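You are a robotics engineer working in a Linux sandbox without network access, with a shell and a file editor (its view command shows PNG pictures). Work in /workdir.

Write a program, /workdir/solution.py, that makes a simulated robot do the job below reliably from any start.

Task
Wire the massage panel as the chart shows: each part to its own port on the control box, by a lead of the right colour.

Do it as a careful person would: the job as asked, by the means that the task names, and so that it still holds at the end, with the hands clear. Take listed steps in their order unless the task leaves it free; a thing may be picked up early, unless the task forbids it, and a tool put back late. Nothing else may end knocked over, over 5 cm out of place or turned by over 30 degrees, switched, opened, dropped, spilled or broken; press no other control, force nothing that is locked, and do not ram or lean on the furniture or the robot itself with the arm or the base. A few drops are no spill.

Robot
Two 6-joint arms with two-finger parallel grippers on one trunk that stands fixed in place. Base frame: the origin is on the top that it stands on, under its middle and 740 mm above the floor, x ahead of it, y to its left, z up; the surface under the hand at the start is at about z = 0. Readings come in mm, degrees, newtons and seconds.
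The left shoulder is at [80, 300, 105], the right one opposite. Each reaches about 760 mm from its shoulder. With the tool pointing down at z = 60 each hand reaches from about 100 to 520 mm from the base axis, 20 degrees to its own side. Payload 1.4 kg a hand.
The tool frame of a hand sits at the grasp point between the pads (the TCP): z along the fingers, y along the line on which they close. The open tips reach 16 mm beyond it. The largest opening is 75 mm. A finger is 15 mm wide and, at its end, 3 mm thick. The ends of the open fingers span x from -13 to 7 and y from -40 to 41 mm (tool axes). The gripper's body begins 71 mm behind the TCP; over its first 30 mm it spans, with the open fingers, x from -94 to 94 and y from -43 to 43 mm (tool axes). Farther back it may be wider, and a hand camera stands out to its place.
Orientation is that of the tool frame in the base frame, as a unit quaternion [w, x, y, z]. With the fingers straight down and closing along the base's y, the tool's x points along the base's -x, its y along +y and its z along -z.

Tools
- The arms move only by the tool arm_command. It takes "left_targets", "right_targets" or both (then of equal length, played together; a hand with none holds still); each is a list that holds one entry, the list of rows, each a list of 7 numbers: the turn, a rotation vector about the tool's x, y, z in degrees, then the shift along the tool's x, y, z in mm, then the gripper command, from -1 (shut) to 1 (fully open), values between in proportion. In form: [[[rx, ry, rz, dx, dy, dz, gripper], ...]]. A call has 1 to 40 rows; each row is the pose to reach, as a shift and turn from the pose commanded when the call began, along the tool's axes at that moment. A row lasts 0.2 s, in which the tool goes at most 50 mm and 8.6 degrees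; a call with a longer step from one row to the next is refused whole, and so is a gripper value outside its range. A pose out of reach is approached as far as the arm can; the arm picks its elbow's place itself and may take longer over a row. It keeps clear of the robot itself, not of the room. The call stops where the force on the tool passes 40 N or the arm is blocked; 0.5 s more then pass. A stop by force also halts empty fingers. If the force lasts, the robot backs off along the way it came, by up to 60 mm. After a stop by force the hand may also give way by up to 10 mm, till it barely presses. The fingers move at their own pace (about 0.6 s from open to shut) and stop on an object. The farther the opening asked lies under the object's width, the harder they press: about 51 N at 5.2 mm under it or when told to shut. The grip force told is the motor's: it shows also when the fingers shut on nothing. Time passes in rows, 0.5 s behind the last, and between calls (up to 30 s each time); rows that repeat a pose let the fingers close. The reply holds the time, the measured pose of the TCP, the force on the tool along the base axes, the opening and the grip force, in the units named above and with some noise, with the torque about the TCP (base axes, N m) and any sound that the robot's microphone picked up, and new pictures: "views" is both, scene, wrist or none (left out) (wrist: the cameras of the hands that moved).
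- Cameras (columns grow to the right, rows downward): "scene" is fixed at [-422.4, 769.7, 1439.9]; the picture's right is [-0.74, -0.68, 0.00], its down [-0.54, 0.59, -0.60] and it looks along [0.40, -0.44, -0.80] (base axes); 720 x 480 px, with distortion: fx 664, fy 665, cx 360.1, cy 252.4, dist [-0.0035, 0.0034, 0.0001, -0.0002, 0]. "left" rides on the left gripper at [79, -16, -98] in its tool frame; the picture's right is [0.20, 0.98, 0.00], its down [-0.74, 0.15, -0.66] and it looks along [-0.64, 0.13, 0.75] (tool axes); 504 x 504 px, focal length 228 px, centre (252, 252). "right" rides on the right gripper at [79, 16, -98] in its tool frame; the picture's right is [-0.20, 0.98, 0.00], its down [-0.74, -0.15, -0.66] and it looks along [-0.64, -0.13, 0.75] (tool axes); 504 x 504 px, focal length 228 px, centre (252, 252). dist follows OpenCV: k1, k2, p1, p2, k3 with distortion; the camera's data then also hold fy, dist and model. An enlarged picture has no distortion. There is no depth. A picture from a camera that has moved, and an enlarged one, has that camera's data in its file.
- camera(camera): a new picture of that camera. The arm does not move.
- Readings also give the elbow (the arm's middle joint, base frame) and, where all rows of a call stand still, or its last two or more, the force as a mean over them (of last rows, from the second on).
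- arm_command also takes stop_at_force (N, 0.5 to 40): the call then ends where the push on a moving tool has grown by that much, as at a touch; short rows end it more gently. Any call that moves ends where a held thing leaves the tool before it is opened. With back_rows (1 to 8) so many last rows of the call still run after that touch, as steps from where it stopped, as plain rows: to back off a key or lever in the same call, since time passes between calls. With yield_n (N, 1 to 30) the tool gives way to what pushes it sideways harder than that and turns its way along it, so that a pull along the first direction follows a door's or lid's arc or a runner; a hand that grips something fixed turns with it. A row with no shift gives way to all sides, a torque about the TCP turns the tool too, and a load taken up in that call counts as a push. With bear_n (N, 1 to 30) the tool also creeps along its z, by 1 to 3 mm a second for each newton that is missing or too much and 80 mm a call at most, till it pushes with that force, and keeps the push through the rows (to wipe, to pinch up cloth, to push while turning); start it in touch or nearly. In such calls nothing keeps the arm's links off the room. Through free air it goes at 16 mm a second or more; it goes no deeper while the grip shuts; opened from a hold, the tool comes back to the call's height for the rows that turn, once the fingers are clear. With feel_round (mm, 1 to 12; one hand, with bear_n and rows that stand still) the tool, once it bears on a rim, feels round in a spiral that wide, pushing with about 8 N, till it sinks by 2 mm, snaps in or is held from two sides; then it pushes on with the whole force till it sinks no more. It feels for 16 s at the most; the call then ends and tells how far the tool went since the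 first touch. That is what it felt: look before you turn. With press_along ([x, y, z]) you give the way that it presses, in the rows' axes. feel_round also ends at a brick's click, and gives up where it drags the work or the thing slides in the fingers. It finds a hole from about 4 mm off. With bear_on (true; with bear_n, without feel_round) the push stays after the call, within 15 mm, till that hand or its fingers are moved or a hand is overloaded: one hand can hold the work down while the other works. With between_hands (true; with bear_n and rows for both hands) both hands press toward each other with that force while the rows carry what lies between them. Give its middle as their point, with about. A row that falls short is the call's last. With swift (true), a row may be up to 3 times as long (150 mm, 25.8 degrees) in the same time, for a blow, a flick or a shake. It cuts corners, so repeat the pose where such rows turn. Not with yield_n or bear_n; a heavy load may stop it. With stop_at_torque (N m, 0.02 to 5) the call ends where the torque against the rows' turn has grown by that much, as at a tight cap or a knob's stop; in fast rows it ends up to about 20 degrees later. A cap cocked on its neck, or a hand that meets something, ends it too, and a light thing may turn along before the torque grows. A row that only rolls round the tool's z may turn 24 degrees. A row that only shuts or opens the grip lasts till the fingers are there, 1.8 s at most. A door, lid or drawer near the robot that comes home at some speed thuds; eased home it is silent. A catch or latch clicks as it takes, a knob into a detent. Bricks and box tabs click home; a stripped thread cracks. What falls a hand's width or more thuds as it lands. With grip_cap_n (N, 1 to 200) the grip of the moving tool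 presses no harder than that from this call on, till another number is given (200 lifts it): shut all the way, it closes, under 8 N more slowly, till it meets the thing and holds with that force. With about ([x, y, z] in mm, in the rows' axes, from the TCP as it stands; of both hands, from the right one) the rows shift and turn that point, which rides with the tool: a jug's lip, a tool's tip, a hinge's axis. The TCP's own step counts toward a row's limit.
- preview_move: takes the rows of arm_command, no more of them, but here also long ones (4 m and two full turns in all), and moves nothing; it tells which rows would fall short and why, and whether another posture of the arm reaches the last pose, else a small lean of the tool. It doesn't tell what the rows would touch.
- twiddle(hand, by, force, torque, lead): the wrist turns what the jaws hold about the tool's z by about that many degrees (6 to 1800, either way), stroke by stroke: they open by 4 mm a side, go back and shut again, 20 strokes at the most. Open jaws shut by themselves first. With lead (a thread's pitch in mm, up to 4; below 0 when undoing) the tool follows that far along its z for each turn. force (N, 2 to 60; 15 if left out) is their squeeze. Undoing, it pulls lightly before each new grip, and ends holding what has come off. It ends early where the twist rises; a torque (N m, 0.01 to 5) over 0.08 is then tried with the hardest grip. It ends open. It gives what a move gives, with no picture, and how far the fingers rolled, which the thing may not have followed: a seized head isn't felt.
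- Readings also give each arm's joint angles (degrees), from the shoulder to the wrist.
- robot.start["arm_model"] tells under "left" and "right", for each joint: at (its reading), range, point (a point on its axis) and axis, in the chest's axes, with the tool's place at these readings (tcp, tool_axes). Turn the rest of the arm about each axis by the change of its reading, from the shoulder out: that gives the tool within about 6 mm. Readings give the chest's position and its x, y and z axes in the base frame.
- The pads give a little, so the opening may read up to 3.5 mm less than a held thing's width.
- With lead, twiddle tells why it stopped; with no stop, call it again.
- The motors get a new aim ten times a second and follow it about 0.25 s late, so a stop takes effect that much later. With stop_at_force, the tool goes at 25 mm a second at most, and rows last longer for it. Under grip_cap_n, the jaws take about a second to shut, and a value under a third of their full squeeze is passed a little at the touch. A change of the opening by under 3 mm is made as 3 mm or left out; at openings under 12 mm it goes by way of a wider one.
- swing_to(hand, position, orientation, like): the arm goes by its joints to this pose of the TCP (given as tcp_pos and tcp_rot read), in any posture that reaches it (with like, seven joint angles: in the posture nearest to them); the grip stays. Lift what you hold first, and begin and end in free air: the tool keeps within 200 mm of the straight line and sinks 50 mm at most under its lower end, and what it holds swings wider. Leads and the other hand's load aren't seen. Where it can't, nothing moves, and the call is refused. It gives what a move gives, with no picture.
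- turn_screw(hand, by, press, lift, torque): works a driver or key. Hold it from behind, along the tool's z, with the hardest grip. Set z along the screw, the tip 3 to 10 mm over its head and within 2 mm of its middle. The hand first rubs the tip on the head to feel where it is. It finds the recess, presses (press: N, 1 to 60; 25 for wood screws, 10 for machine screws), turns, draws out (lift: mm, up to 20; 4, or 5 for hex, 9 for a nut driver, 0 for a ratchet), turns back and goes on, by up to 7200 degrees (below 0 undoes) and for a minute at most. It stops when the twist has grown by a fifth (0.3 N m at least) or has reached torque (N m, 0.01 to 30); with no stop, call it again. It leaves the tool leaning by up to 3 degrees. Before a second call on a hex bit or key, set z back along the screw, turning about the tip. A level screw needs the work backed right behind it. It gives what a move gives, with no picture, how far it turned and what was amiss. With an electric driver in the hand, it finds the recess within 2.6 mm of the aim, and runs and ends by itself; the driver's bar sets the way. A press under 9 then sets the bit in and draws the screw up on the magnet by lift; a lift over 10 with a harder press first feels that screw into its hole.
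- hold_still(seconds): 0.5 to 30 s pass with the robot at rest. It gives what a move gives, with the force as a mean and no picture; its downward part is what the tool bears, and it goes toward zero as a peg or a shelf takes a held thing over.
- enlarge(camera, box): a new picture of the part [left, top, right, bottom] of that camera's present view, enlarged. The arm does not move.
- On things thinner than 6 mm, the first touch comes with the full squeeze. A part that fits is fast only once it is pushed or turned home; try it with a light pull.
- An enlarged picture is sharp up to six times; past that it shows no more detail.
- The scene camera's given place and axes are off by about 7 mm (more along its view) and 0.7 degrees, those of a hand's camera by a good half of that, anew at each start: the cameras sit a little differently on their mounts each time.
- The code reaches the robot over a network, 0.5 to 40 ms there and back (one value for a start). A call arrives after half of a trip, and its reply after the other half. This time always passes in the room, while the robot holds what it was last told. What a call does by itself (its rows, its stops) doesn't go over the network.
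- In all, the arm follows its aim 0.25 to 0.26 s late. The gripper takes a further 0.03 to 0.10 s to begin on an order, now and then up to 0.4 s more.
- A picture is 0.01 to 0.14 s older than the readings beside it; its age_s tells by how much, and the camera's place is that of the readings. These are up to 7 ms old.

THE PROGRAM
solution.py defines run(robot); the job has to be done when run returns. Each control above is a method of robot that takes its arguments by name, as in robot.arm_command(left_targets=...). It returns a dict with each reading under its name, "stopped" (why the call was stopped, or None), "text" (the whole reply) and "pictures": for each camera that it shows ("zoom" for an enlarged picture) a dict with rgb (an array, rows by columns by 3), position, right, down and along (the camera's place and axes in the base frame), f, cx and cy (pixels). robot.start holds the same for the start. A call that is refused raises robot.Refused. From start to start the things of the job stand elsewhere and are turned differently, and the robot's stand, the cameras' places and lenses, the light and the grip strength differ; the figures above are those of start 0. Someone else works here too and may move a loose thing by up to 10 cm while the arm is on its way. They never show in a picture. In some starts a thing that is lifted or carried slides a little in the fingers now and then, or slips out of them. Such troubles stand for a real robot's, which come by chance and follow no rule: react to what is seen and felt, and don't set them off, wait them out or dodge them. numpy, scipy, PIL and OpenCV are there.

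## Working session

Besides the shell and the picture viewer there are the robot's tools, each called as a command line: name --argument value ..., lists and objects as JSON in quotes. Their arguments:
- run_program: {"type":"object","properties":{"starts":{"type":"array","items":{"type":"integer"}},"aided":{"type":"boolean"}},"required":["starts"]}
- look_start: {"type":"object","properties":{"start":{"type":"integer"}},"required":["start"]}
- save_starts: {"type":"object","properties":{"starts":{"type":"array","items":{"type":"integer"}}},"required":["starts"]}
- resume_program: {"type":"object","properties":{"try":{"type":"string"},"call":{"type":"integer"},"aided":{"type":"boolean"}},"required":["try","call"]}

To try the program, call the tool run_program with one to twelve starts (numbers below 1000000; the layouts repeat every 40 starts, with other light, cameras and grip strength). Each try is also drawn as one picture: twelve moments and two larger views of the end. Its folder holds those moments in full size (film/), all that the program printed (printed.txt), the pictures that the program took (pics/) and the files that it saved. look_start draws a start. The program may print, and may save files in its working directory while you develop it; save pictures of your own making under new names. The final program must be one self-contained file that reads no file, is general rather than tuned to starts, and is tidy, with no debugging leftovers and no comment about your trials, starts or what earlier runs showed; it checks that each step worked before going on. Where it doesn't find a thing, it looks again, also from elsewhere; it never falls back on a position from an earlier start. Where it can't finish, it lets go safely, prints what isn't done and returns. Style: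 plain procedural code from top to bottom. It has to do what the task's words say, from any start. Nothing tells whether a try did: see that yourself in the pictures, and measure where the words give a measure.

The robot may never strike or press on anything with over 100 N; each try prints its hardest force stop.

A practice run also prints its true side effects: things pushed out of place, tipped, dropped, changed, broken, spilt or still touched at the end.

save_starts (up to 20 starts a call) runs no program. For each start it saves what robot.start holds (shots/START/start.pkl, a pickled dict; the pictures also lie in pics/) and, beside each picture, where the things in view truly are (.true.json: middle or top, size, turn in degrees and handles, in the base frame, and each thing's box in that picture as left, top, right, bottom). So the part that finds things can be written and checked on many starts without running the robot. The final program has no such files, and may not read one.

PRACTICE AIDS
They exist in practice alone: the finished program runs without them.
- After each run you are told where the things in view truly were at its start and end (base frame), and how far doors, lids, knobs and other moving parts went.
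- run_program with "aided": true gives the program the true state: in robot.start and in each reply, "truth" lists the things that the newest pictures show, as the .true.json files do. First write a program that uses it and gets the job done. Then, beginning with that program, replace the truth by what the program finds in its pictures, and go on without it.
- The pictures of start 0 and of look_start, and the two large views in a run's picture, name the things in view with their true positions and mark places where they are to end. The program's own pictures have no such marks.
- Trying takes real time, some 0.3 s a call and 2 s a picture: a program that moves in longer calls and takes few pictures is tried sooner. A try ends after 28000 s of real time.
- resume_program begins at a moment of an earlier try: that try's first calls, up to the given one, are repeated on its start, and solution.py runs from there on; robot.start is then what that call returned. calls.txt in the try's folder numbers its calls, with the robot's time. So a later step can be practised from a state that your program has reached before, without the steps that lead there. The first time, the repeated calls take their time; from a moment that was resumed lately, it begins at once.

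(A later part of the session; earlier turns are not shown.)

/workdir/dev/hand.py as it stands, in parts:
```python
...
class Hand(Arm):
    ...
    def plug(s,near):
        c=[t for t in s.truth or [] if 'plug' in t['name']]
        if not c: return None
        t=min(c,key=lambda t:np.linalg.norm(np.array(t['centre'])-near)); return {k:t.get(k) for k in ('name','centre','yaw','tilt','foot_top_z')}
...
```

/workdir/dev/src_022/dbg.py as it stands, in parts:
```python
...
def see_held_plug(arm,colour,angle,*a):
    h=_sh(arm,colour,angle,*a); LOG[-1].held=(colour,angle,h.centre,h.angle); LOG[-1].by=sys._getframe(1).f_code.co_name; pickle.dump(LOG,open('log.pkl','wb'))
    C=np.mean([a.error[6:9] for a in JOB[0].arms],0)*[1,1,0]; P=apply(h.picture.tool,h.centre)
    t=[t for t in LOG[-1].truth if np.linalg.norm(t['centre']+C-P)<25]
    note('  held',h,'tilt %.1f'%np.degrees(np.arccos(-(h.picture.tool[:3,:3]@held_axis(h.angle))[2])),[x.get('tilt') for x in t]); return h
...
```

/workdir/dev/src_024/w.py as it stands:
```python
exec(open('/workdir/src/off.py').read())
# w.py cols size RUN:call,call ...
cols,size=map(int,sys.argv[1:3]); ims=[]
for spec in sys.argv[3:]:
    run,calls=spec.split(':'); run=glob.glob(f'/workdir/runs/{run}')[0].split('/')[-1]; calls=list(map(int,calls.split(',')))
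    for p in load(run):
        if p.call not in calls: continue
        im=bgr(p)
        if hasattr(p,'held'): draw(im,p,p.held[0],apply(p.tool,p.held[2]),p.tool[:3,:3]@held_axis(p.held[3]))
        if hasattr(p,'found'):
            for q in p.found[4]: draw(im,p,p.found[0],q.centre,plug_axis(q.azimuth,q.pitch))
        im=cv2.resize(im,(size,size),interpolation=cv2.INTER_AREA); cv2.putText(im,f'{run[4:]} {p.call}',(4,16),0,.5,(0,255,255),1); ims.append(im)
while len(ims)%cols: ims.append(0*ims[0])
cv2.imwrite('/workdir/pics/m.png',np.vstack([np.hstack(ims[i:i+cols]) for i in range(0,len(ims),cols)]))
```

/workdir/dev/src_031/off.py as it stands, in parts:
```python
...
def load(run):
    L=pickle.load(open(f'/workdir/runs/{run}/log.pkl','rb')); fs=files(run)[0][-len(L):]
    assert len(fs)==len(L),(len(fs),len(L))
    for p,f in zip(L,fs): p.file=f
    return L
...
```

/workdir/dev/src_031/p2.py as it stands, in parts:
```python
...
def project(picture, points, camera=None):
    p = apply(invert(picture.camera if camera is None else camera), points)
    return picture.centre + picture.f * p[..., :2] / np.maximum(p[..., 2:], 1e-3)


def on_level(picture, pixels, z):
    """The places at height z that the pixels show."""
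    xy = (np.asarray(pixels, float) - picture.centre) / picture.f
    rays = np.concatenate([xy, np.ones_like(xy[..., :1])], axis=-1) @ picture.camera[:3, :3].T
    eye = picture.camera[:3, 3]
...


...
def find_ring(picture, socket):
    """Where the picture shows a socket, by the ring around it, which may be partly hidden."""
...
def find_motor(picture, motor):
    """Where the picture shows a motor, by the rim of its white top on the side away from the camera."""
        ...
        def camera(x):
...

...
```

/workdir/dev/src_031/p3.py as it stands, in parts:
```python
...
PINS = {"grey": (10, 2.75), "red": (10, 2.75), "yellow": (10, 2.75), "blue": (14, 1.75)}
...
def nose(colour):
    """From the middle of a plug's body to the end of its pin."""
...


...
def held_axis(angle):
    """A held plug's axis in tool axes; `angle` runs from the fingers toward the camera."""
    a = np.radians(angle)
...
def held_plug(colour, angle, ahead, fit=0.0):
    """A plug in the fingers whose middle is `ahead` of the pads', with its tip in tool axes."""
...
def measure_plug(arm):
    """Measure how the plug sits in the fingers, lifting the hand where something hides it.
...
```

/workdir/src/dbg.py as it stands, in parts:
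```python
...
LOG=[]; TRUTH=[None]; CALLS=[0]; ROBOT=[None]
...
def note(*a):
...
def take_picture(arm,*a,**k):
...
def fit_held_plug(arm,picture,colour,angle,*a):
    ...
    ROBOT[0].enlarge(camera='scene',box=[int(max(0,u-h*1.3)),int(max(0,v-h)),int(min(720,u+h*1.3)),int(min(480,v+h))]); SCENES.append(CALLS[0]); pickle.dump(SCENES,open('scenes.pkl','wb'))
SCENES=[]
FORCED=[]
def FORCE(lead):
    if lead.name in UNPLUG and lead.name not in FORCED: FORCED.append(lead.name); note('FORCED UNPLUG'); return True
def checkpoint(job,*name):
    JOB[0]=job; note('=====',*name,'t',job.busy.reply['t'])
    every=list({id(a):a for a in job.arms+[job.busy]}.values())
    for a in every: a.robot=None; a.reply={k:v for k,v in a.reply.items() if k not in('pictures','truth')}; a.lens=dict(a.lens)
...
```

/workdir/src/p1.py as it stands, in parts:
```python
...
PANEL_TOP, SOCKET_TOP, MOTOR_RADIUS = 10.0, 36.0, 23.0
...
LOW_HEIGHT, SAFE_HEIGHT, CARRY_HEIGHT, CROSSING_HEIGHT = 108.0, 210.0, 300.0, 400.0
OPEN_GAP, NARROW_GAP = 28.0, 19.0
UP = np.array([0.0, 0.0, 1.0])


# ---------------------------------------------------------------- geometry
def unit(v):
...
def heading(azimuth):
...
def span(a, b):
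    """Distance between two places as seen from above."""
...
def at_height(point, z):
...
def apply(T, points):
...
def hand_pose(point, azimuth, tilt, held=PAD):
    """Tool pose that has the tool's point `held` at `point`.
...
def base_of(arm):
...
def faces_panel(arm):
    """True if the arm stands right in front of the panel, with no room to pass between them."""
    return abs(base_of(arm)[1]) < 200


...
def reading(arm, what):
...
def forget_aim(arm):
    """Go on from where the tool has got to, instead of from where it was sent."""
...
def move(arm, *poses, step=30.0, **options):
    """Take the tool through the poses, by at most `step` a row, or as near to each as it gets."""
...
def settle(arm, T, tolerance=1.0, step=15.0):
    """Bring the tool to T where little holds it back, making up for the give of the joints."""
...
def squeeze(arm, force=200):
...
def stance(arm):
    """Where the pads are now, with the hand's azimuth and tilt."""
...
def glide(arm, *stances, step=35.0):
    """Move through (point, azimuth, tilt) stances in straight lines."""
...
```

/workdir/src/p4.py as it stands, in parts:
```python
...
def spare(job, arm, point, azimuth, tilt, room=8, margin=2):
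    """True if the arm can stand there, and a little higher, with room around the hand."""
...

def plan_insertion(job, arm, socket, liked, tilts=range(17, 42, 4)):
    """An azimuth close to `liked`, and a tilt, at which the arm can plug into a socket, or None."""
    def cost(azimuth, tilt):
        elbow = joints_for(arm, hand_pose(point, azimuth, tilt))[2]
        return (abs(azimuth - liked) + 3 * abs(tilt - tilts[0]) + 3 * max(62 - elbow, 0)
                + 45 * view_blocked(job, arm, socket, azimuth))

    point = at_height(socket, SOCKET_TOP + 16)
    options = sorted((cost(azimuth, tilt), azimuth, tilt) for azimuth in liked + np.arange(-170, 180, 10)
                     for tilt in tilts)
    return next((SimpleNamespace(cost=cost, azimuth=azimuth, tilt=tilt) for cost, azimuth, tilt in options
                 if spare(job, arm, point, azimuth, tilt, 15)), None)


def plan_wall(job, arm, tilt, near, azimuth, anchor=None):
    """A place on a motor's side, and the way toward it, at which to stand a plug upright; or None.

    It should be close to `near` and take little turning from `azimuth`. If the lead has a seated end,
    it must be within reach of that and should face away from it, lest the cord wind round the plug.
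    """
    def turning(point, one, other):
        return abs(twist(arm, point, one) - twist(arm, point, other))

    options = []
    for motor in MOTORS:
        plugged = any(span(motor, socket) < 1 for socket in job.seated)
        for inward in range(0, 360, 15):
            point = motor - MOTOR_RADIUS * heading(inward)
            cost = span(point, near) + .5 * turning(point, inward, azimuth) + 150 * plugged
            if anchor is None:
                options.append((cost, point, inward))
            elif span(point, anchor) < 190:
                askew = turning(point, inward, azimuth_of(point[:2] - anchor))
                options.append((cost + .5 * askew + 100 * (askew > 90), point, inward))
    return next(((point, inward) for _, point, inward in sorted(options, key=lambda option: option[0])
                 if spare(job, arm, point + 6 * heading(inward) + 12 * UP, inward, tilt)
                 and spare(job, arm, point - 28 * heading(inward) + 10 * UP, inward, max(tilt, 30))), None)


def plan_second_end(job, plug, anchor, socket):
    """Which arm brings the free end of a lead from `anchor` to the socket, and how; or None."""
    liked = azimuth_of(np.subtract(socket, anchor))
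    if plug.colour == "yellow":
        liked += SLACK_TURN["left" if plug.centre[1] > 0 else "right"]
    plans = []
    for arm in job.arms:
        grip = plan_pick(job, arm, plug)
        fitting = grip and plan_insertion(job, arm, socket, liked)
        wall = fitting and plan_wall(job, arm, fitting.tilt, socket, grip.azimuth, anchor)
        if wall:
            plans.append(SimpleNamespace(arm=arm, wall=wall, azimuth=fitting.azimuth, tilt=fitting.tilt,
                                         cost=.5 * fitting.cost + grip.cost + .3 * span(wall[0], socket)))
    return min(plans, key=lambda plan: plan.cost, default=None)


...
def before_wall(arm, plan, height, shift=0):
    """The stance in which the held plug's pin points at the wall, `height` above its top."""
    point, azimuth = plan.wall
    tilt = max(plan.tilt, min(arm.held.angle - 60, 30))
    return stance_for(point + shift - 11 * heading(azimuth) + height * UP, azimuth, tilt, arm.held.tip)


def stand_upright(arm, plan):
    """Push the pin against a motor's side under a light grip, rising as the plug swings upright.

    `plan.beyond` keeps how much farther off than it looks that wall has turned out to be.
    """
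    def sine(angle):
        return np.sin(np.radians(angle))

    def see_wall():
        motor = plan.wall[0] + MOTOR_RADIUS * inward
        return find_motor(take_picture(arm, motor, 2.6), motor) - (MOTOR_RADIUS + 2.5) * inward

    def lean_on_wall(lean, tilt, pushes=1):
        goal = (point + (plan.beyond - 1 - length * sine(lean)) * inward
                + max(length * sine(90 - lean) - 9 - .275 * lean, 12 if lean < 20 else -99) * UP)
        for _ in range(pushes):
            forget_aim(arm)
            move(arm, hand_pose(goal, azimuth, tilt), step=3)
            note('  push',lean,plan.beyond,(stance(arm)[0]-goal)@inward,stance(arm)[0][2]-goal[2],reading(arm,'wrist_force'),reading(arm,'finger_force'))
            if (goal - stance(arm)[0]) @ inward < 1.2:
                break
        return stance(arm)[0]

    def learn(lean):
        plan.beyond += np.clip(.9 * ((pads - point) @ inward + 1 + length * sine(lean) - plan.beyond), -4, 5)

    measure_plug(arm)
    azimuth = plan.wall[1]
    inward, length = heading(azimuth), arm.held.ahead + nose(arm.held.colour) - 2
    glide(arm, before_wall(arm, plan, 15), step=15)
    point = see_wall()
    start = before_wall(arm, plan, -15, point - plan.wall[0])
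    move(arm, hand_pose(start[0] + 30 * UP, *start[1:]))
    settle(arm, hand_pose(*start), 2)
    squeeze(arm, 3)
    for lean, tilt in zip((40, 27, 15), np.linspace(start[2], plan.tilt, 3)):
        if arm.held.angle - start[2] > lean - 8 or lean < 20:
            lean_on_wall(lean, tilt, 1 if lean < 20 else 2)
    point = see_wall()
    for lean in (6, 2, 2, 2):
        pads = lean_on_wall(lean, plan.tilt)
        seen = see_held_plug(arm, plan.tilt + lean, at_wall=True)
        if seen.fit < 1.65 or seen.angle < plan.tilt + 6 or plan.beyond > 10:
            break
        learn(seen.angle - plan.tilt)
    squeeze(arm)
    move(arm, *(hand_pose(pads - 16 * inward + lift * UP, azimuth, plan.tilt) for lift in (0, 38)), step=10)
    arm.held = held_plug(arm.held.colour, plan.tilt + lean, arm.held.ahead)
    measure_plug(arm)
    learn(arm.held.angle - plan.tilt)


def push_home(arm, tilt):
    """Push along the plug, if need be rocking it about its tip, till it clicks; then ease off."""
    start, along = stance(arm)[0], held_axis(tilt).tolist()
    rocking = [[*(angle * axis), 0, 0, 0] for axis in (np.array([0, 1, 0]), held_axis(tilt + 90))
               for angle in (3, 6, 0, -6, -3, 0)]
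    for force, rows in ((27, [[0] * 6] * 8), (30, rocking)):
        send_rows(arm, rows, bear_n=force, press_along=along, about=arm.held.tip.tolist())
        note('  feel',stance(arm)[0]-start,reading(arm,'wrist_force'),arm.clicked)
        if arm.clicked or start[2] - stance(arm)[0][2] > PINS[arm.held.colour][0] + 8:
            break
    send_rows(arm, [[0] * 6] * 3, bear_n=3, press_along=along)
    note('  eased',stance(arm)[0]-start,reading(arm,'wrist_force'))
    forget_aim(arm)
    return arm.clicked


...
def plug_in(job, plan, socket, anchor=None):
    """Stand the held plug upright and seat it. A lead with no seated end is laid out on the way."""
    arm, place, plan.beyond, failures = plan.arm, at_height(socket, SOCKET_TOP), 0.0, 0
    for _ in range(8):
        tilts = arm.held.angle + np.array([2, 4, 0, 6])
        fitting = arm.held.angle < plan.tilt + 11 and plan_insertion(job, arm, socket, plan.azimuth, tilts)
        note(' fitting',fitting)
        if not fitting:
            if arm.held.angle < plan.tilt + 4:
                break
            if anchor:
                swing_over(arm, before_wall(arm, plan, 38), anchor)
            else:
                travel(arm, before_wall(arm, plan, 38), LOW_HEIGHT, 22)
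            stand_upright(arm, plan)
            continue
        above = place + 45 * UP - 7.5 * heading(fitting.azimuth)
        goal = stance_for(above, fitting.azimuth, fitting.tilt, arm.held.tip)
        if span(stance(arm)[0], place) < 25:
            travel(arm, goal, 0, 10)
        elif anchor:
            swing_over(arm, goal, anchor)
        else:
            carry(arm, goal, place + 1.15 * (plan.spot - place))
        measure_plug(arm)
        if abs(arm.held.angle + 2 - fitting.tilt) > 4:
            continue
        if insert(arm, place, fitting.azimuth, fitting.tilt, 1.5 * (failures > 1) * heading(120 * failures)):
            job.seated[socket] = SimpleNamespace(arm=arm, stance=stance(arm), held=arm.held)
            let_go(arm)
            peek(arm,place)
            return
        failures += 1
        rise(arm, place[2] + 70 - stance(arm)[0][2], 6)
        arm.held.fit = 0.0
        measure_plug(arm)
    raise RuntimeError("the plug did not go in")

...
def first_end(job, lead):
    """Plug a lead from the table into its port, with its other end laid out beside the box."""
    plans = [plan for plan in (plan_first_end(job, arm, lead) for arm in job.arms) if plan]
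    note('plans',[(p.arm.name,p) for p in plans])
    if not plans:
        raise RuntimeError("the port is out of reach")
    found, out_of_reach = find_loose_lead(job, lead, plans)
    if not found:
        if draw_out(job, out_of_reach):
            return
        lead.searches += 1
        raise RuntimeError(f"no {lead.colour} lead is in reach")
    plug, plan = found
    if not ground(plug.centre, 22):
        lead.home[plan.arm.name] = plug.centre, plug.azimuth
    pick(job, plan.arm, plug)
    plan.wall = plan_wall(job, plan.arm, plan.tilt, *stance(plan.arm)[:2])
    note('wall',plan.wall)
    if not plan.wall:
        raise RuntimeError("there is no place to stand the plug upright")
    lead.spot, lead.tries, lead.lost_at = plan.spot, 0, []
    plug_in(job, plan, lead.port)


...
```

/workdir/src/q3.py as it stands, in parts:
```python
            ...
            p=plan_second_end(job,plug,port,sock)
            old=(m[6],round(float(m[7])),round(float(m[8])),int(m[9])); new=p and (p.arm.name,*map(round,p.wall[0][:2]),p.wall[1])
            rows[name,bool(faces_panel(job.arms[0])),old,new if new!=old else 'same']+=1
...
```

View /workdir/pics/m.png

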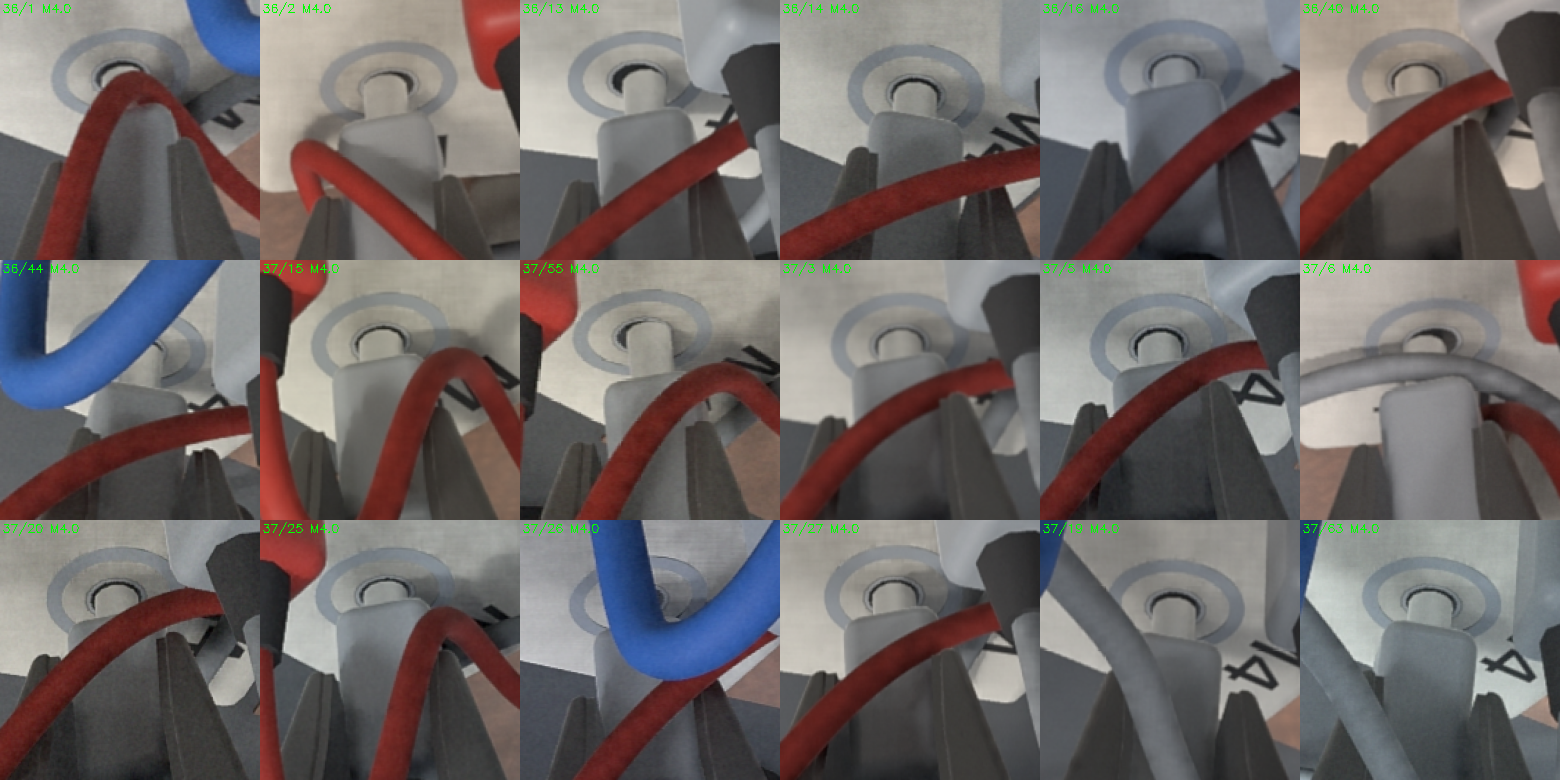

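```bash
cd /workdir/src; a=$(grep "===== M4 0" ../runs/037_start6/notes.txt | cut -d' ' -f1); b=$(grep "===== M4 1" ../runs/037_start6/notes.txt | cut -d' ' -f1); awk -v a=$a -v b=$b '$1>=a && $1<=b' ../runs/037_start6/notes.txt | grep -v ' push \| look \| side \| rim \|held' | cut -c1-170; for d in ../runs/03[67]*; do grep -A1 "===== M4 0" $d/notes.txt | grep plans | head -1 | sed 's/spot=[^}]*//g; s/^[0-9]* plans//'; done | sort | uniq -c | cut -c1-150;  python3 w.py 4 400 037_start6:$a,$((b-22))-$((b+6))
```

```text
699 panel (0.4 0.5) 0.12 0.60
699 ===== M4 0 t 1011.3
699 plans [[left {azimuth=110 tilt=17 cost=68.1 spot=(-10.0 -263.0 15.0)}] [right {azimuth=190 tilt=21 cost=160.1 spot=(-10.0 -263.0 15.0)}]]
707 pick {centre=(-179.1 -319.0 4.4) azimuth=176.5 pitch=-0.04 roll=0 fit=0.76} {cost=0.00 point=(-172.1 -319.5 4.4) azimuth=176.5 tilt=-15 gap=28.0 back=7}
711   probe (0.1 -1.1 -0.4) [2.7 1.40 9.4]
713   gap 11.0 55.1
716 wall [(-57.8 -151.0 36.0) 165]
716  fitting False
734  fitting {cost=0.00 azimuth=190 tilt=25.0}
742    ring (-2.9 1.1 0.0) 0.31
742   hop 0 aim (7.4 1.3 -4.0) tip (9.9 3.4 0.5) miss (-13.8 -2.4) [0.10 -1.30 7.0]
745    ring (-1.0 -3.7 0.0) 0.14
745   hop 1 aim (-6.4 -1.1 -4.0) tip (-2.5 0.8 -0.1) miss (1.5 -0.9) [1.40 0.20 5.2]
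748    ring (-1.8 1.1 0.0) 0.15
748   hop 2 aim (-5.2 -1.8 -4.0) tip (-2.1 0.3 0.1) miss (1.1 -0.3) [1.20 1.6 6.2]
751    ring (-1.4 0.5 0.0) 0.16
751   hop 3 aim (-4.3 -2.0 -4.0) tip (-1.9 -0.1 -0.2) miss (-0.5 0.5) [0.70 1.30 6.1]
752   feel (-1.2 -0.0 -11.7) [-4.5 -2.1 24.5] False
753 [heard: snap]
753   feel (0.2 -0.8 -18.7) [-9.2 -5.1 30.0] True
754   eased (2.3 1.4 -7.6) [-3.8 -2.4 11.1]
757 ===== M4 1 t 1095.7
      7  [[left {azimuth=110 tilt=17 cost=68.1 }] [right {azimuth=120 tilt=17 cost=78.1 }]]
      1  [[left {azimuth=110 tilt=17 cost=68.1 }] [right {azimuth=120 tilt=17 cost=79.5 }]]
      3  [[left {azimuth=110 tilt=17 cost=68.1 }] [right {azimuth=130 tilt=17 cost=88.1 }]]
      1  [[left {azimuth=110 tilt=17 cost=68.1 }] [right {azimuth=140 tilt=17 cost=98.1 }]]
      1  [[left {azimuth=110 tilt=17 cost=68.1 }] [right {azimuth=150 tilt=17 cost=147.8 }]]
      1  [[left {azimuth=110 tilt=17 cost=68.1 }] [right {azimuth=150 tilt=17 cost=150.8 }]]
      1  [[left {azimuth=110 tilt=17 cost=68.1 }] [right {azimuth=150 tilt=17 cost=150.9 }]]
      3  [[left {azimuth=110 tilt=17 cost=68.1 }] [right {azimuth=190 tilt=21 cost=160.1 }]]
      4  [[left {azimuth=110 tilt=17 cost=68.1 }]]
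      1  [[left {azimuth=110 tilt=25 cost=109.1 }] [right {azimuth=120 tilt=17 cost=78.1 }]]
```

View /workdir/pics/m.png

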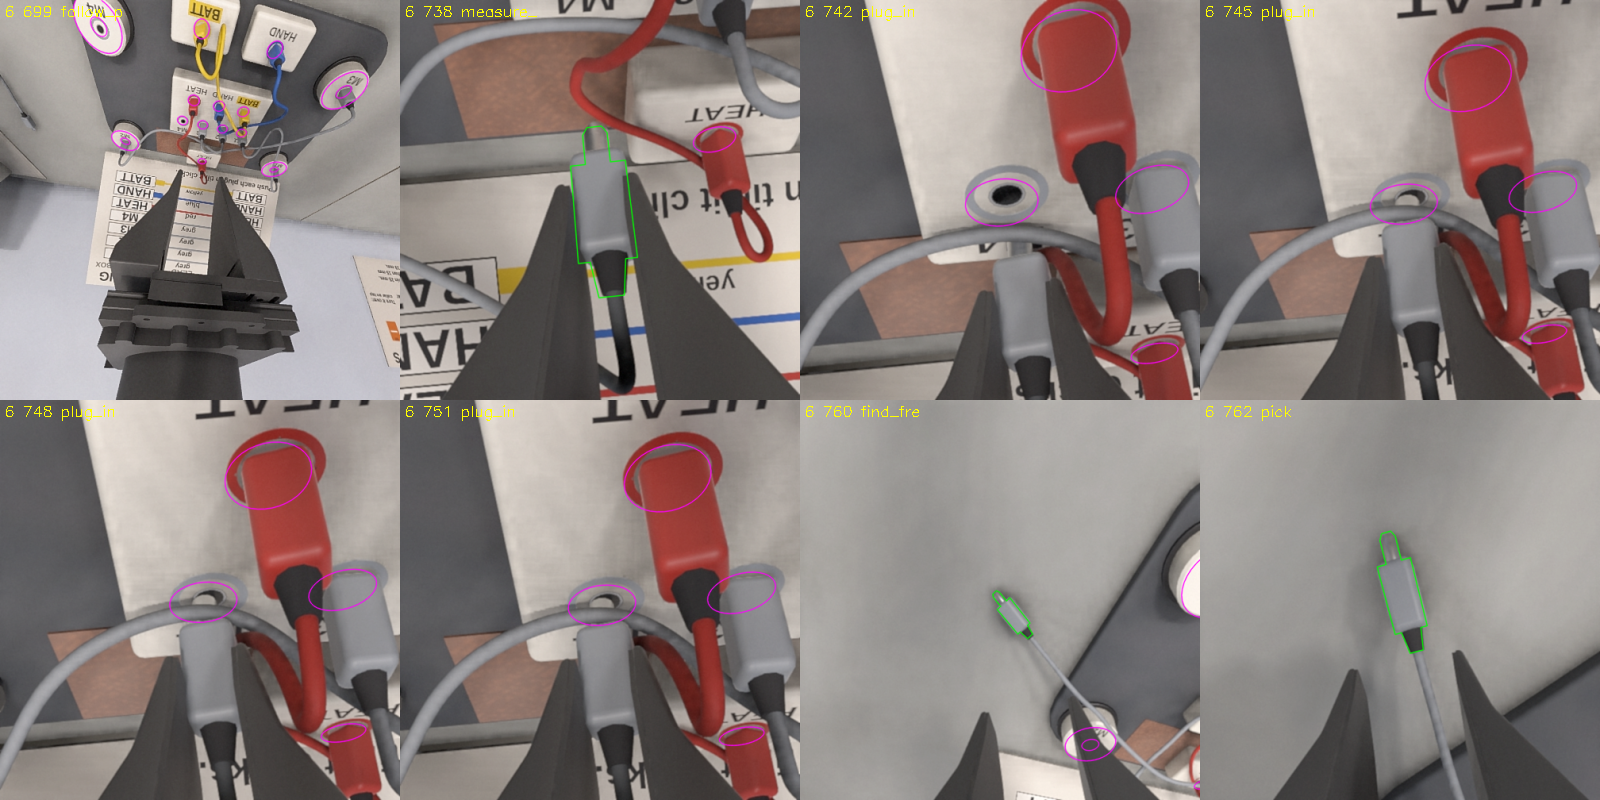

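```bash
cd /workdir/src; sed -n '/^def find_ring/,/^def find_holes/p;/^def find_motor/,/^def /p;/^def take_picture/,/^def /p' p2.py | head -90; python3 - <<'E'
exec(open('/workdir/src/off.py').read())
L=load('037_start6'); print([t for t in L[-1].truth if t['centre'][2]>49][:2])
E
```

```text
def take_picture(arm, around=None, zoom=1.0):
    """A picture of the hand's camera, enlarged around a point if one is given."""
    if around is None:
        data = arm.robot.camera(camera=arm.name)["pictures"][arm.name]
    else:
        size = arm.lens["rgb"].shape[0]
        x, y, z = apply(invert(tool_now(arm) @ true_mount(arm, arm.error)), around)
        middle = np.array([arm.lens["cx"], arm.lens["cy"]]) + arm.lens["f"] * np.array([x, y]) / z
        width = int(size / zoom)
        left, top = (int(v) for v in np.clip(middle - width / 2, 0, size - width))
        box = [left, top, left + width, top + width]
        data = arm.robot.enlarge(camera=arm.name, box=box)["pictures"]["zoom"]
    joints = inverse(camera_pose(data) @ invert(arm.mount), arm.side)
    tool = true_pose(arm, joints, arm.error)
    return SimpleNamespace(rgb=np.asarray(data["rgb"], np.float32), f=data["f"], joints=joints,
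                           centre=np.array([data["cx"], data["cy"]]) - .5, tool=tool,
                           camera=tool @ true_mount(arm, arm.error))


def project(picture, points, camera=None):
def find_ring(picture, socket):
    """Where the picture shows a socket, by the ring around it, which may be partly hidden."""
    image = np.log(cv2.GaussianBlur(picture.rgb.min(axis=2), (0, 0), 1.5) + 8)
    spokes = np.array([heading(azimuth) for azimuth in range(0, 360, 6)])
    centre = socket
    for width, grain in ((9, .4), (.6, .1)):
        centres = centre + np.pad(np.mgrid[-width:width:grain, -width:width:grain].reshape(2, -1).T,
                                  ((0, 0), (0, 1)))
        inner, first, second, outer = (sample(picture, image, centres[:, None] + radius * spokes)
                                       for radius in (6.25, 7.1, 8.3, 9.15))
        edges = np.minimum(inner - first, outer - second).clip(0)
        scores = (edges / (edges + .2)).mean(axis=1)
        centre = centres[scores.argmax()]
    note('   ring',centre-socket,scores.max())
    return centre if scores.max() > .15 else socket


def find_motor(picture, motor):
def find_motor(picture, motor):
    """Where the picture shows a motor, by the rim of its white top on the side away from the camera."""
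    """Where the picture shows a motor, by the rim of its white top on the side away from the camera."""
    image = np.log(cv2.GaussianBlur(picture.rgb.min(axis=2), (0, 0), 1.5) + 8)
    image = np.log(cv2.GaussianBlur(picture.rgb.min(axis=2), (0, 0), 1.5) + 8)
    away = azimuth_of(motor - picture.camera[:3, 3])
    away = azimuth_of(motor - picture.camera[:3, 3])
    spokes = np.array([heading(away + swing) for swing in range(-90, 91, 6)])
    spokes = np.array([heading(away + swing) for swing in range(-90, 91, 6)])
    centre = motor
    centre = motor
    for width, grain in ((24, 1), (1.5, .25)):
    for width, grain in ((24, 1), (1.5, .25)):
        centres = centre + np.pad(np.mgrid[-width:width:grain, -width:width:grain].reshape(2, -1).T,
        centres = centre + np.pad(np.mgrid[-width:width:grain, -width:width:grain].reshape(2, -1).T,
                                  ((0, 0), (0, 1)))
                                  ((0, 0), (0, 1)))
        inner, outer = (sample(picture, image, centres[:, None] + (MOTOR_RADIUS + out) * spokes)
        inner, outer = (sample(picture, image, centres[:, None] + (MOTOR_RADIUS + out) * spokes)
                        for out in (-1.2, 1.2))
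                        for out in (-1.2, 1.2))
        scores = np.tanh(2 * (inner - outer)).mean(axis=1)
        scores = np.tanh(2 * (inner - outer)).mean(axis=1)
        centre = centres[scores.argmax()]
        centre = centres[scores.argmax()]
    note('   rim',centre-motor,scores.max())
    note('   rim',centre-motor,scores.max())
    return centre if scores.max() > .3 else motor
    return centre if scores.max() > .3 else motor




def white_rims():
def white_rims():
    """Points around the panel's white blocks and their outward normals, as complex numbers."""
    rims = []
    for middle, half, radius, _ in BLOCKS[1:]:
        for way in np.exp(1j * np.radians(np.arange(5, 360, 10))):
            if radius:
                rims.append((complex(*middle) + radius * way, way))
            else:
                across, along = abs(way.real), abs(way.imag)
                normal = np.sign(way.real) if across > along else 1j * np.sign(way.imag)
                rims.append((complex(*middle) + complex(half[0] * way.real, half[1] * way.imag)
                             / max(across, along), normal))
    return np.array(rims).T


def find_panel_shift(picture):
    """How far the panel has been shifted and turned, by the outlines of its white blocks, and the fit."""
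    rims, normals = white_rims()
[{'name': 'grey plug', 'centre': [428.0, 21.0, 50.0], 'size': [12.0, 12.0, 42.0], 'yaw': -80.0, 'tilt': 2, 'foot_top_z': [29.0, 71.0]}]
```

```bash
cd /workdir/src; grep " rim " ../runs/03[1-7]*/notes.txt | sed 's/[()]//g' | awk '{d=sqrt($3*$3+$4*$4); if(d>8) print}' | cut -c9-80; python3 - <<'E'
s=open('p4.py').read()
def rep(a,b,n=1):
    global s
    assert s.count(a)==n,(a,s.count(a))
    s=s.replace(a,b)
rep("def plan_wall(job, arm, tilt, near, azimuth, anchor=None):","def plan_wall(job, arm, near, azimuth, anchor=None):")
rep("12 * UP, inward, tilt)\n","12 * UP, inward, WALL_TILT)\n")
rep("inward, max(tilt, 30))), None)","inward, 30)), None)")
rep("plan_wall(job, arm, fitting.tilt, socket,","plan_wall(job, arm, socket,")
rep("plan_wall(job, plan.arm, plan.tilt, *stance","plan_wall(job, plan.arm, *stance")
rep("    tilt = max(plan.tilt, min(arm.held.angle - 60, 30))\n","    tilt = np.clip(arm.held.angle - 60, WALL_TILT, 30)\n")
a=s.index('def stand_upright('); b=s.index('def push_home(')
s=s[:a]+'''def stand_upright(arm, plan):
    """Push the pin against a motor's side under a light grip, rising as the plug swings round,
    till it sits so that it is upright at the planned tilt of the hand.

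    `plan.beyond` keeps how much farther off than it looks that wall has turned out to be.
    """
    def sine(angle):
        return np.sin(np.radians(angle))

    def see_wall():
        motor = plan.wall[0] + MOTOR_RADIUS * inward
        return find_motor(take_picture(arm, motor, 2.6), motor) - (MOTOR_RADIUS + 2.5) * inward

    def lean_on_wall(lean, tilt=WALL_TILT, pushes=1):
        goal = (point + (plan.beyond - 1 - length * sine(lean)) * inward
                + max(length * sine(90 - lean) - 9 - .275 * lean, 12 if lean < 20 else -99) * UP)
        for _ in range(pushes):
            forget_aim(arm)
            move(arm, hand_pose(goal, azimuth, tilt), step=3)
            note('  push',lean,plan.beyond,(stance(arm)[0]-goal)@inward,stance(arm)[0][2]-goal[2],reading(arm,'wrist_force'),reading(arm,'finger_force'))
            if (goal - stance(arm)[0]) @ inward < 1.2:
                break
        return stance(arm)[0]

    def learn(lean):
        plan.beyond += np.clip(.9 * ((pads - point) @ inward + 1 + length * sine(lean) - plan.beyond), -4, 5)

    measure_plug(arm)
    azimuth, last_lean = plan.wall[1], plan.tilt - WALL_TILT
    inward, length = heading(azimuth), arm.held.ahead + nose(arm.held.colour) - 2
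    glide(arm, before_wall(arm, plan, 15), step=15)
    point = see_wall()
    if span(point, plan.wall[0]) > 14:
        raise RuntimeError("the panel has shifted")
    start = before_wall(arm, plan, -15, point - plan.wall[0])
    move(arm, hand_pose(start[0] + 30 * UP, *start[1:]))
    settle(arm, hand_pose(*start), 2)
    squeeze(arm, 3)
    for lean, tilt in ((40, start[2]), (27 + last_lean / 2, (start[2] + WALL_TILT) / 2)):
        if arm.held.angle - start[2] > lean - 8:
            lean_on_wall(lean, tilt, 2)
    lean_on_wall(last_lean + 15)
    point = see_wall()
    for lean in last_lean + np.array([6, 2, 2, 2]):
        pads = lean_on_wall(lean)
        seen = see_held_plug(arm, WALL_TILT + lean, at_wall=True)
        if seen.fit < 1.65 or seen.angle < plan.tilt + 6 or plan.beyond > 10:
            break
        learn(seen.angle - WALL_TILT)
    squeeze(arm)
    move(arm, hand_pose(pads - 16 * inward, azimuth, WALL_TILT),
         hand_pose(at_height(pads - 16 * inward, SOCKET_TOP + 52), azimuth, WALL_TILT), step=10)
    arm.held = held_plug(arm.held.colour, WALL_TILT + lean, arm.held.ahead)
    measure_plug(arm)
    learn(arm.held.angle - WALL_TILT)


'''+s[b:]
rep('''        tilts = arm.held.angle + np.array([2, 4, 0, 6])
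        fitting = arm.held.angle < plan.tilt + 11 and plan_insertion(job, arm, socket, plan.azimuth, tilts)
''','''        tilts, arrived = arm.held.angle + np.array([2, 4, 0, 6]), span(stance(arm)[0], place) < 25
        fitting = (arm.held.angle < max(plan.tilt + 11, 36 * arrived)
                   and plan_insertion(job, arm, socket, plan.azimuth, tilts))
''')
rep("        if span(stance(arm)[0], place) < 25:\n","        if arrived:\n")
rep('''            job.seated[socket] = SimpleNamespace(arm=arm, stance=stance(arm), held=arm.held)
''','''            note('  seat',seat_check(arm,place))
            job.seated[socket] = SimpleNamespace(arm=arm, stance=stance(arm), held=arm.held)
''')
open('p4.py','w').write(s)
s=open('p1.py').read()
rep("abs(base_of(arm)[1]) < 200","abs(base_of(arm)[1]) < 150")
rep("OPEN_GAP, NARROW_GAP = 28.0, 19.0\n","OPEN_GAP, NARROW_GAP = 28.0, 19.0\n# The hand's tilt while a plug is stood upright: the camera sees the wall from well above.\nWALL_TILT = 17\n")
open('p1.py','w').write(s)
s=open('dbg.py').read()
rep("SCENES=[]\n","""SCENES=[]
def seat_check(arm,place):
    picture=take_picture(arm,place+10*UP,3.6); h=fit_held_plug(arm,picture,arm.held.colour,arm.held.angle,True); LOG[-1].place=place; LOG[-1].before=arm.held; pickle.dump(LOG,open('log.pkl','wb'))
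    foot=apply(picture.tool,h.tip-PINS[h.colour][0]*held_axis(h.angle)); ring=find_ring(picture,place)
    off=on_level(picture,project(picture,foot),SOCKET_TOP)-ring; back=unit((place-picture.camera[:3,3])*[1,1,0])
    return off@back, foot[2]-SOCKET_TOP
""")
open('dbg.py','w').write(s)
E
grep -n "lift in (0, 38)" p4.py; sed -n '/^def plan_wall/,/^def plan_second/p' p4.py
```

```text
031_start9/notes.txt:662    rim -5.5 -8.0 0.0 0.90
032_start29/notes.txt:152    rim 2.8 12.2 0.0 0.36
032_start29/notes.txt:169    rim 3.5 9.2 0.0 0.96
032_start29/notes.txt:178    rim 7.0 13.5 0.0 0.44
032_start29/notes.txt:195    rim 6.8 15.5 0.0 0.96
032_start29/notes.txt:204    rim 21.5 23.2 0.0 0.29
036_start2/notes.txt:678    rim -5.2 -6.8 0.0 0.86
037_start15/notes.txt:683    rim -6.2 -6.5 0.0 0.90
037_start24/notes.txt:91    rim 0.8 23.2 0.0 0.94
037_start24/notes.txt:99    rim 0.2 23.5 0.0 0.91
def plan_wall(job, arm, near, azimuth, anchor=None):
    """A place on a motor's side, and the way toward it, at which to stand a plug upright; or None.

    It should be close to `near` and take little turning from `azimuth`. If the lead has a seated end,
    it must be within reach of that and should face away from it, lest the cord wind round the plug.
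    """
    def turning(point, one, other):
        return abs(twist(arm, point, one) - twist(arm, point, other))

    options = []
    for motor in MOTORS:
        plugged = any(span(motor, socket) < 1 for socket in job.seated)
        for inward in range(0, 360, 15):
            point = motor - MOTOR_RADIUS * heading(inward)
            cost = span(point, near) + .5 * turning(point, inward, azimuth) + 150 * plugged
            if anchor is None:
                options.append((cost, point, inward))
            elif span(point, anchor) < 190:
                askew = turning(point, inward, azimuth_of(point[:2] - anchor))
                options.append((cost + .5 * askew + 100 * (askew > 90), point, inward))
    return next(((point, inward) for _, point, inward in sorted(options, key=lambda option: option[0])
                 if spare(job, arm, point + 6 * heading(inward) + 12 * UP, inward, WALL_TILT)
                 and spare(job, arm, point - 28 * heading(inward) + 10 * UP, inward, 30)), None)


def plan_second_end(job, plug, anchor, socket):
```

```bash
cd /workdir/src; python3 q3.py 2>&1 | grep -v same; python3 lh.py 2 300 'M1.1' 037_start19 037_start63; LIMIT=8 ./mk
```

```text
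('M1', True, ('left', 80, 168, 270), ('left', 92, 125, 120)) 4
('M2', False, ('right', 80, -122, 270), ('right', -64, -129, 225)) 1
('M2', False, ('right', 80, -122, 270), ('right', -68, -125, 240)) 1
('M2', False, ('right', 86, -123, 255), ('right', -64, -129, 225)) 1
('M2', False, ('right', 86, -123, 255), ('right', -68, -125, 240)) 1
```

View /workdir/pics/m.png

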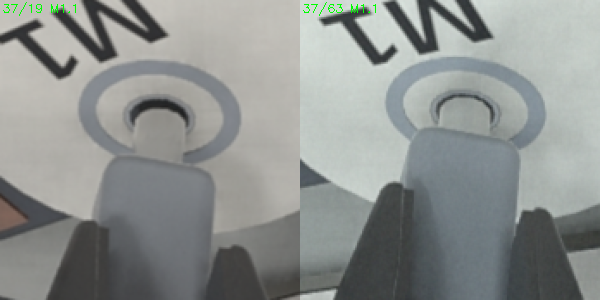

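```bash
cd /workdir/src; python3 - <<'E'
s=open('p4.py').read()
def rep(a,b,n=1):
    global s
    assert s.count(a)==n,(a,s.count(a))
    s=s.replace(a,b)
rep('''def plan_wall(job, arm, near, azimuth, anchor=None):
    """A place on a motor's side, and the way toward it, at which to stand a plug upright; or None.

    It should be close to `near` and take little turning from `azimuth`. If the lead has a seated end,
    it must be within reach of that and should face away from it, lest the cord wind round the plug.
    """''','''def plan_wall(job, arm, most_tilt, near, azimuth, anchor=None):
    """A place on a motor's side, the way toward it and the hand's tilt, to stand a plug upright; or None.

    It should be close to `near` and take little turning from `azimuth`. If the lead has a seated end,
    it must be within reach of that and should face away from it, lest the cord wind round the plug.
    The less the tilt, the better the camera tells where the wall is.
    """''')
rep('''    return next(((point, inward) for _, point, inward in sorted(options, key=lambda option: option[0])
                 if spare(job, arm, point + 6 * heading(inward) + 12 * UP, inward, WALL_TILT)
                 and spare(job, arm, point - 28 * heading(inward) + 10 * UP, inward, 30)), None)
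''','''    return next(((point, inward, tilt) for _, point, inward in sorted(options, key=lambda option: option[0])
                 for tilt in range(LEAST_TILT, most_tilt + 1, 4)
                 if spare(job, arm, point + 6 * heading(inward) + 12 * UP, inward, tilt)
                 and spare(job, arm, point - 28 * heading(inward) + 10 * UP, inward, max(tilt, 30))), None)
''')
rep("plan_wall(job, arm, socket,","plan_wall(job, arm, fitting.tilt, socket,")
rep("plan_wall(job, plan.arm, *stance","plan_wall(job, plan.arm, plan.tilt, *stance")
rep('''    point, azimuth = plan.wall
    tilt = np.clip(arm.held.angle - 60, WALL_TILT, 30)
''','''    point, azimuth, tilt = plan.wall
    tilt = max(tilt, min(arm.held.angle - 60, 30))
''')
rep("tilts=range(17, 42, 4)","tilts=range(LEAST_TILT, 42, 4)")
rep("def lean_on_wall(lean, tilt=WALL_TILT, pushes=1):","def lean_on_wall(lean, hand_tilt, pushes=1):")
rep("move(arm, hand_pose(goal, azimuth, tilt), step=3)\n            note('  push'","move(arm, hand_pose(goal, azimuth, hand_tilt), step=3)\n            note('  push'")
rep("    azimuth, last_lean = plan.wall[1], plan.tilt - WALL_TILT\n","    _, azimuth, tilt = plan.wall\n    last_lean = plan.tilt - tilt\n")
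rep('''    for lean, tilt in ((40, start[2]), (27 + last_lean / 2, (start[2] + WALL_TILT) / 2)):
        if arm.held.angle - start[2] > lean - 8:
            lean_on_wall(lean, tilt, 2)
    lean_on_wall(last_lean + 15)
''','''    for lean, hand_tilt in ((40, start[2]), (27 + last_lean / 2, (start[2] + tilt) / 2)):
        if arm.held.angle - start[2] > lean - 8:
            lean_on_wall(lean, hand_tilt, 2)
    lean_on_wall(last_lean + 15, tilt)
''')
rep("pads = lean_on_wall(lean)\n","pads = lean_on_wall(lean, tilt)\n")
rep('''    move(arm, hand_pose(pads - 16 * inward, azimuth, WALL_TILT),
         hand_pose(at_height(pads - 16 * inward, SOCKET_TOP + 52), azimuth, WALL_TILT), step=10)
''','''    move(arm, *(hand_pose(at_height(pads - 16 * inward, z), azimuth, tilt) for z in (pads[2], SOCKET_TOP + 52)),
         step=10)
''')
s=s.replace("WALL_TILT","tilt")
open('p4.py','w').write(s)
s=open('p1.py').read()
rep("# The hand's tilt while a plug is stood upright: the camera sees the wall from well above.\nWALL_TILT = 17\n","# The hand's least tilt with an upright plug, whose cord has to pass the gripper.\nLEAST_TILT = 17\n")
open('p1.py','w').write(s)
E
sed -i 's/new=p and (p.arm.name,\*map(round,p.wall\[0\]\[:2\]),p.wall\[1\])/new=p and (p.arm.name,*map(round,p.wall[0][:2]),p.wall[1]); rows[name,"tilts",p.tilt,p.wall[2]]+=1/' q3.py; python3 q3.py 2>&1 | grep -v same | tr '\n' ' '; sed -n '/^def stand_upright/,/^def push_home/p' p4.py | tail -32; LIMIT=8 ./mk
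```

```text
('BATT', 'tilts', 17, 17) 24 ('HAND', 'tilts', 17, 17) 23 ('HEAT', 'tilts', 17, 17) 4 ('HEAT', 'tilts', 29, 17) 2 ('HEAT', 'tilts', 33, 17) 13 ('HEAT', 'tilts', 37, 17) 2 ('HEAT', 'tilts', 41, 17) 6 ('M1', 'tilts', 17, 17) 24 ('M1', True, ('left', 80, 168, 270), ('left', 92, 125, 120)) 4 ('M2', 'tilts', 17, 17) 20 ('M2', 'tilts', 25, 25) 4 ('M3', 'tilts', 17, 17) 23 ('M4', 'tilts', 17, 17) 23     measure_plug(arm)
    _, azimuth, tilt = plan.wall
    last_lean = plan.tilt - tilt
    inward, length = heading(azimuth), arm.held.ahead + nose(arm.held.colour) - 2
    glide(arm, before_wall(arm, plan, 15), step=15)
    point = see_wall()
    if span(point, plan.wall[0]) > 14:
        raise RuntimeError("the panel has shifted")
    start = before_wall(arm, plan, -15, point - plan.wall[0])
    move(arm, hand_pose(start[0] + 30 * UP, *start[1:]))
    settle(arm, hand_pose(*start), 2)
    squeeze(arm, 3)
    for lean, hand_tilt in ((40, start[2]), (27 + last_lean / 2, (start[2] + tilt) / 2)):
        if arm.held.angle - start[2] > lean - 8:
            lean_on_wall(lean, hand_tilt, 2)
    lean_on_wall(last_lean + 15, tilt)
    point = see_wall()
    for lean in last_lean + np.array([6, 2, 2, 2]):
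        pads = lean_on_wall(lean, tilt)
        seen = see_held_plug(arm, tilt + lean, at_wall=True)
        if seen.fit < 1.65 or seen.angle < plan.tilt + 6 or plan.beyond > 10:
            break
        learn(seen.angle - tilt)
    squeeze(arm)
    move(arm, *(hand_pose(at_height(pads - 16 * inward, z), azimuth, tilt) for z in (pads[2], SOCKET_TOP + 52)),
         step=10)
    arm.held = held_plug(arm.held.colour, tilt + lean, arm.held.ahead)
    measure_plug(arm)
    learn(arm.held.angle - tilt)


def push_home(arm, tilt):
```

```bash
cd /workdir/src; sed -i "s/# The hand's least tilt with an upright plug, whose cord has to pass the gripper./# The hand's least tilt while it holds a plug upright./" p1.py; LIMIT=8 ./mk
```

```text
(no output)
```

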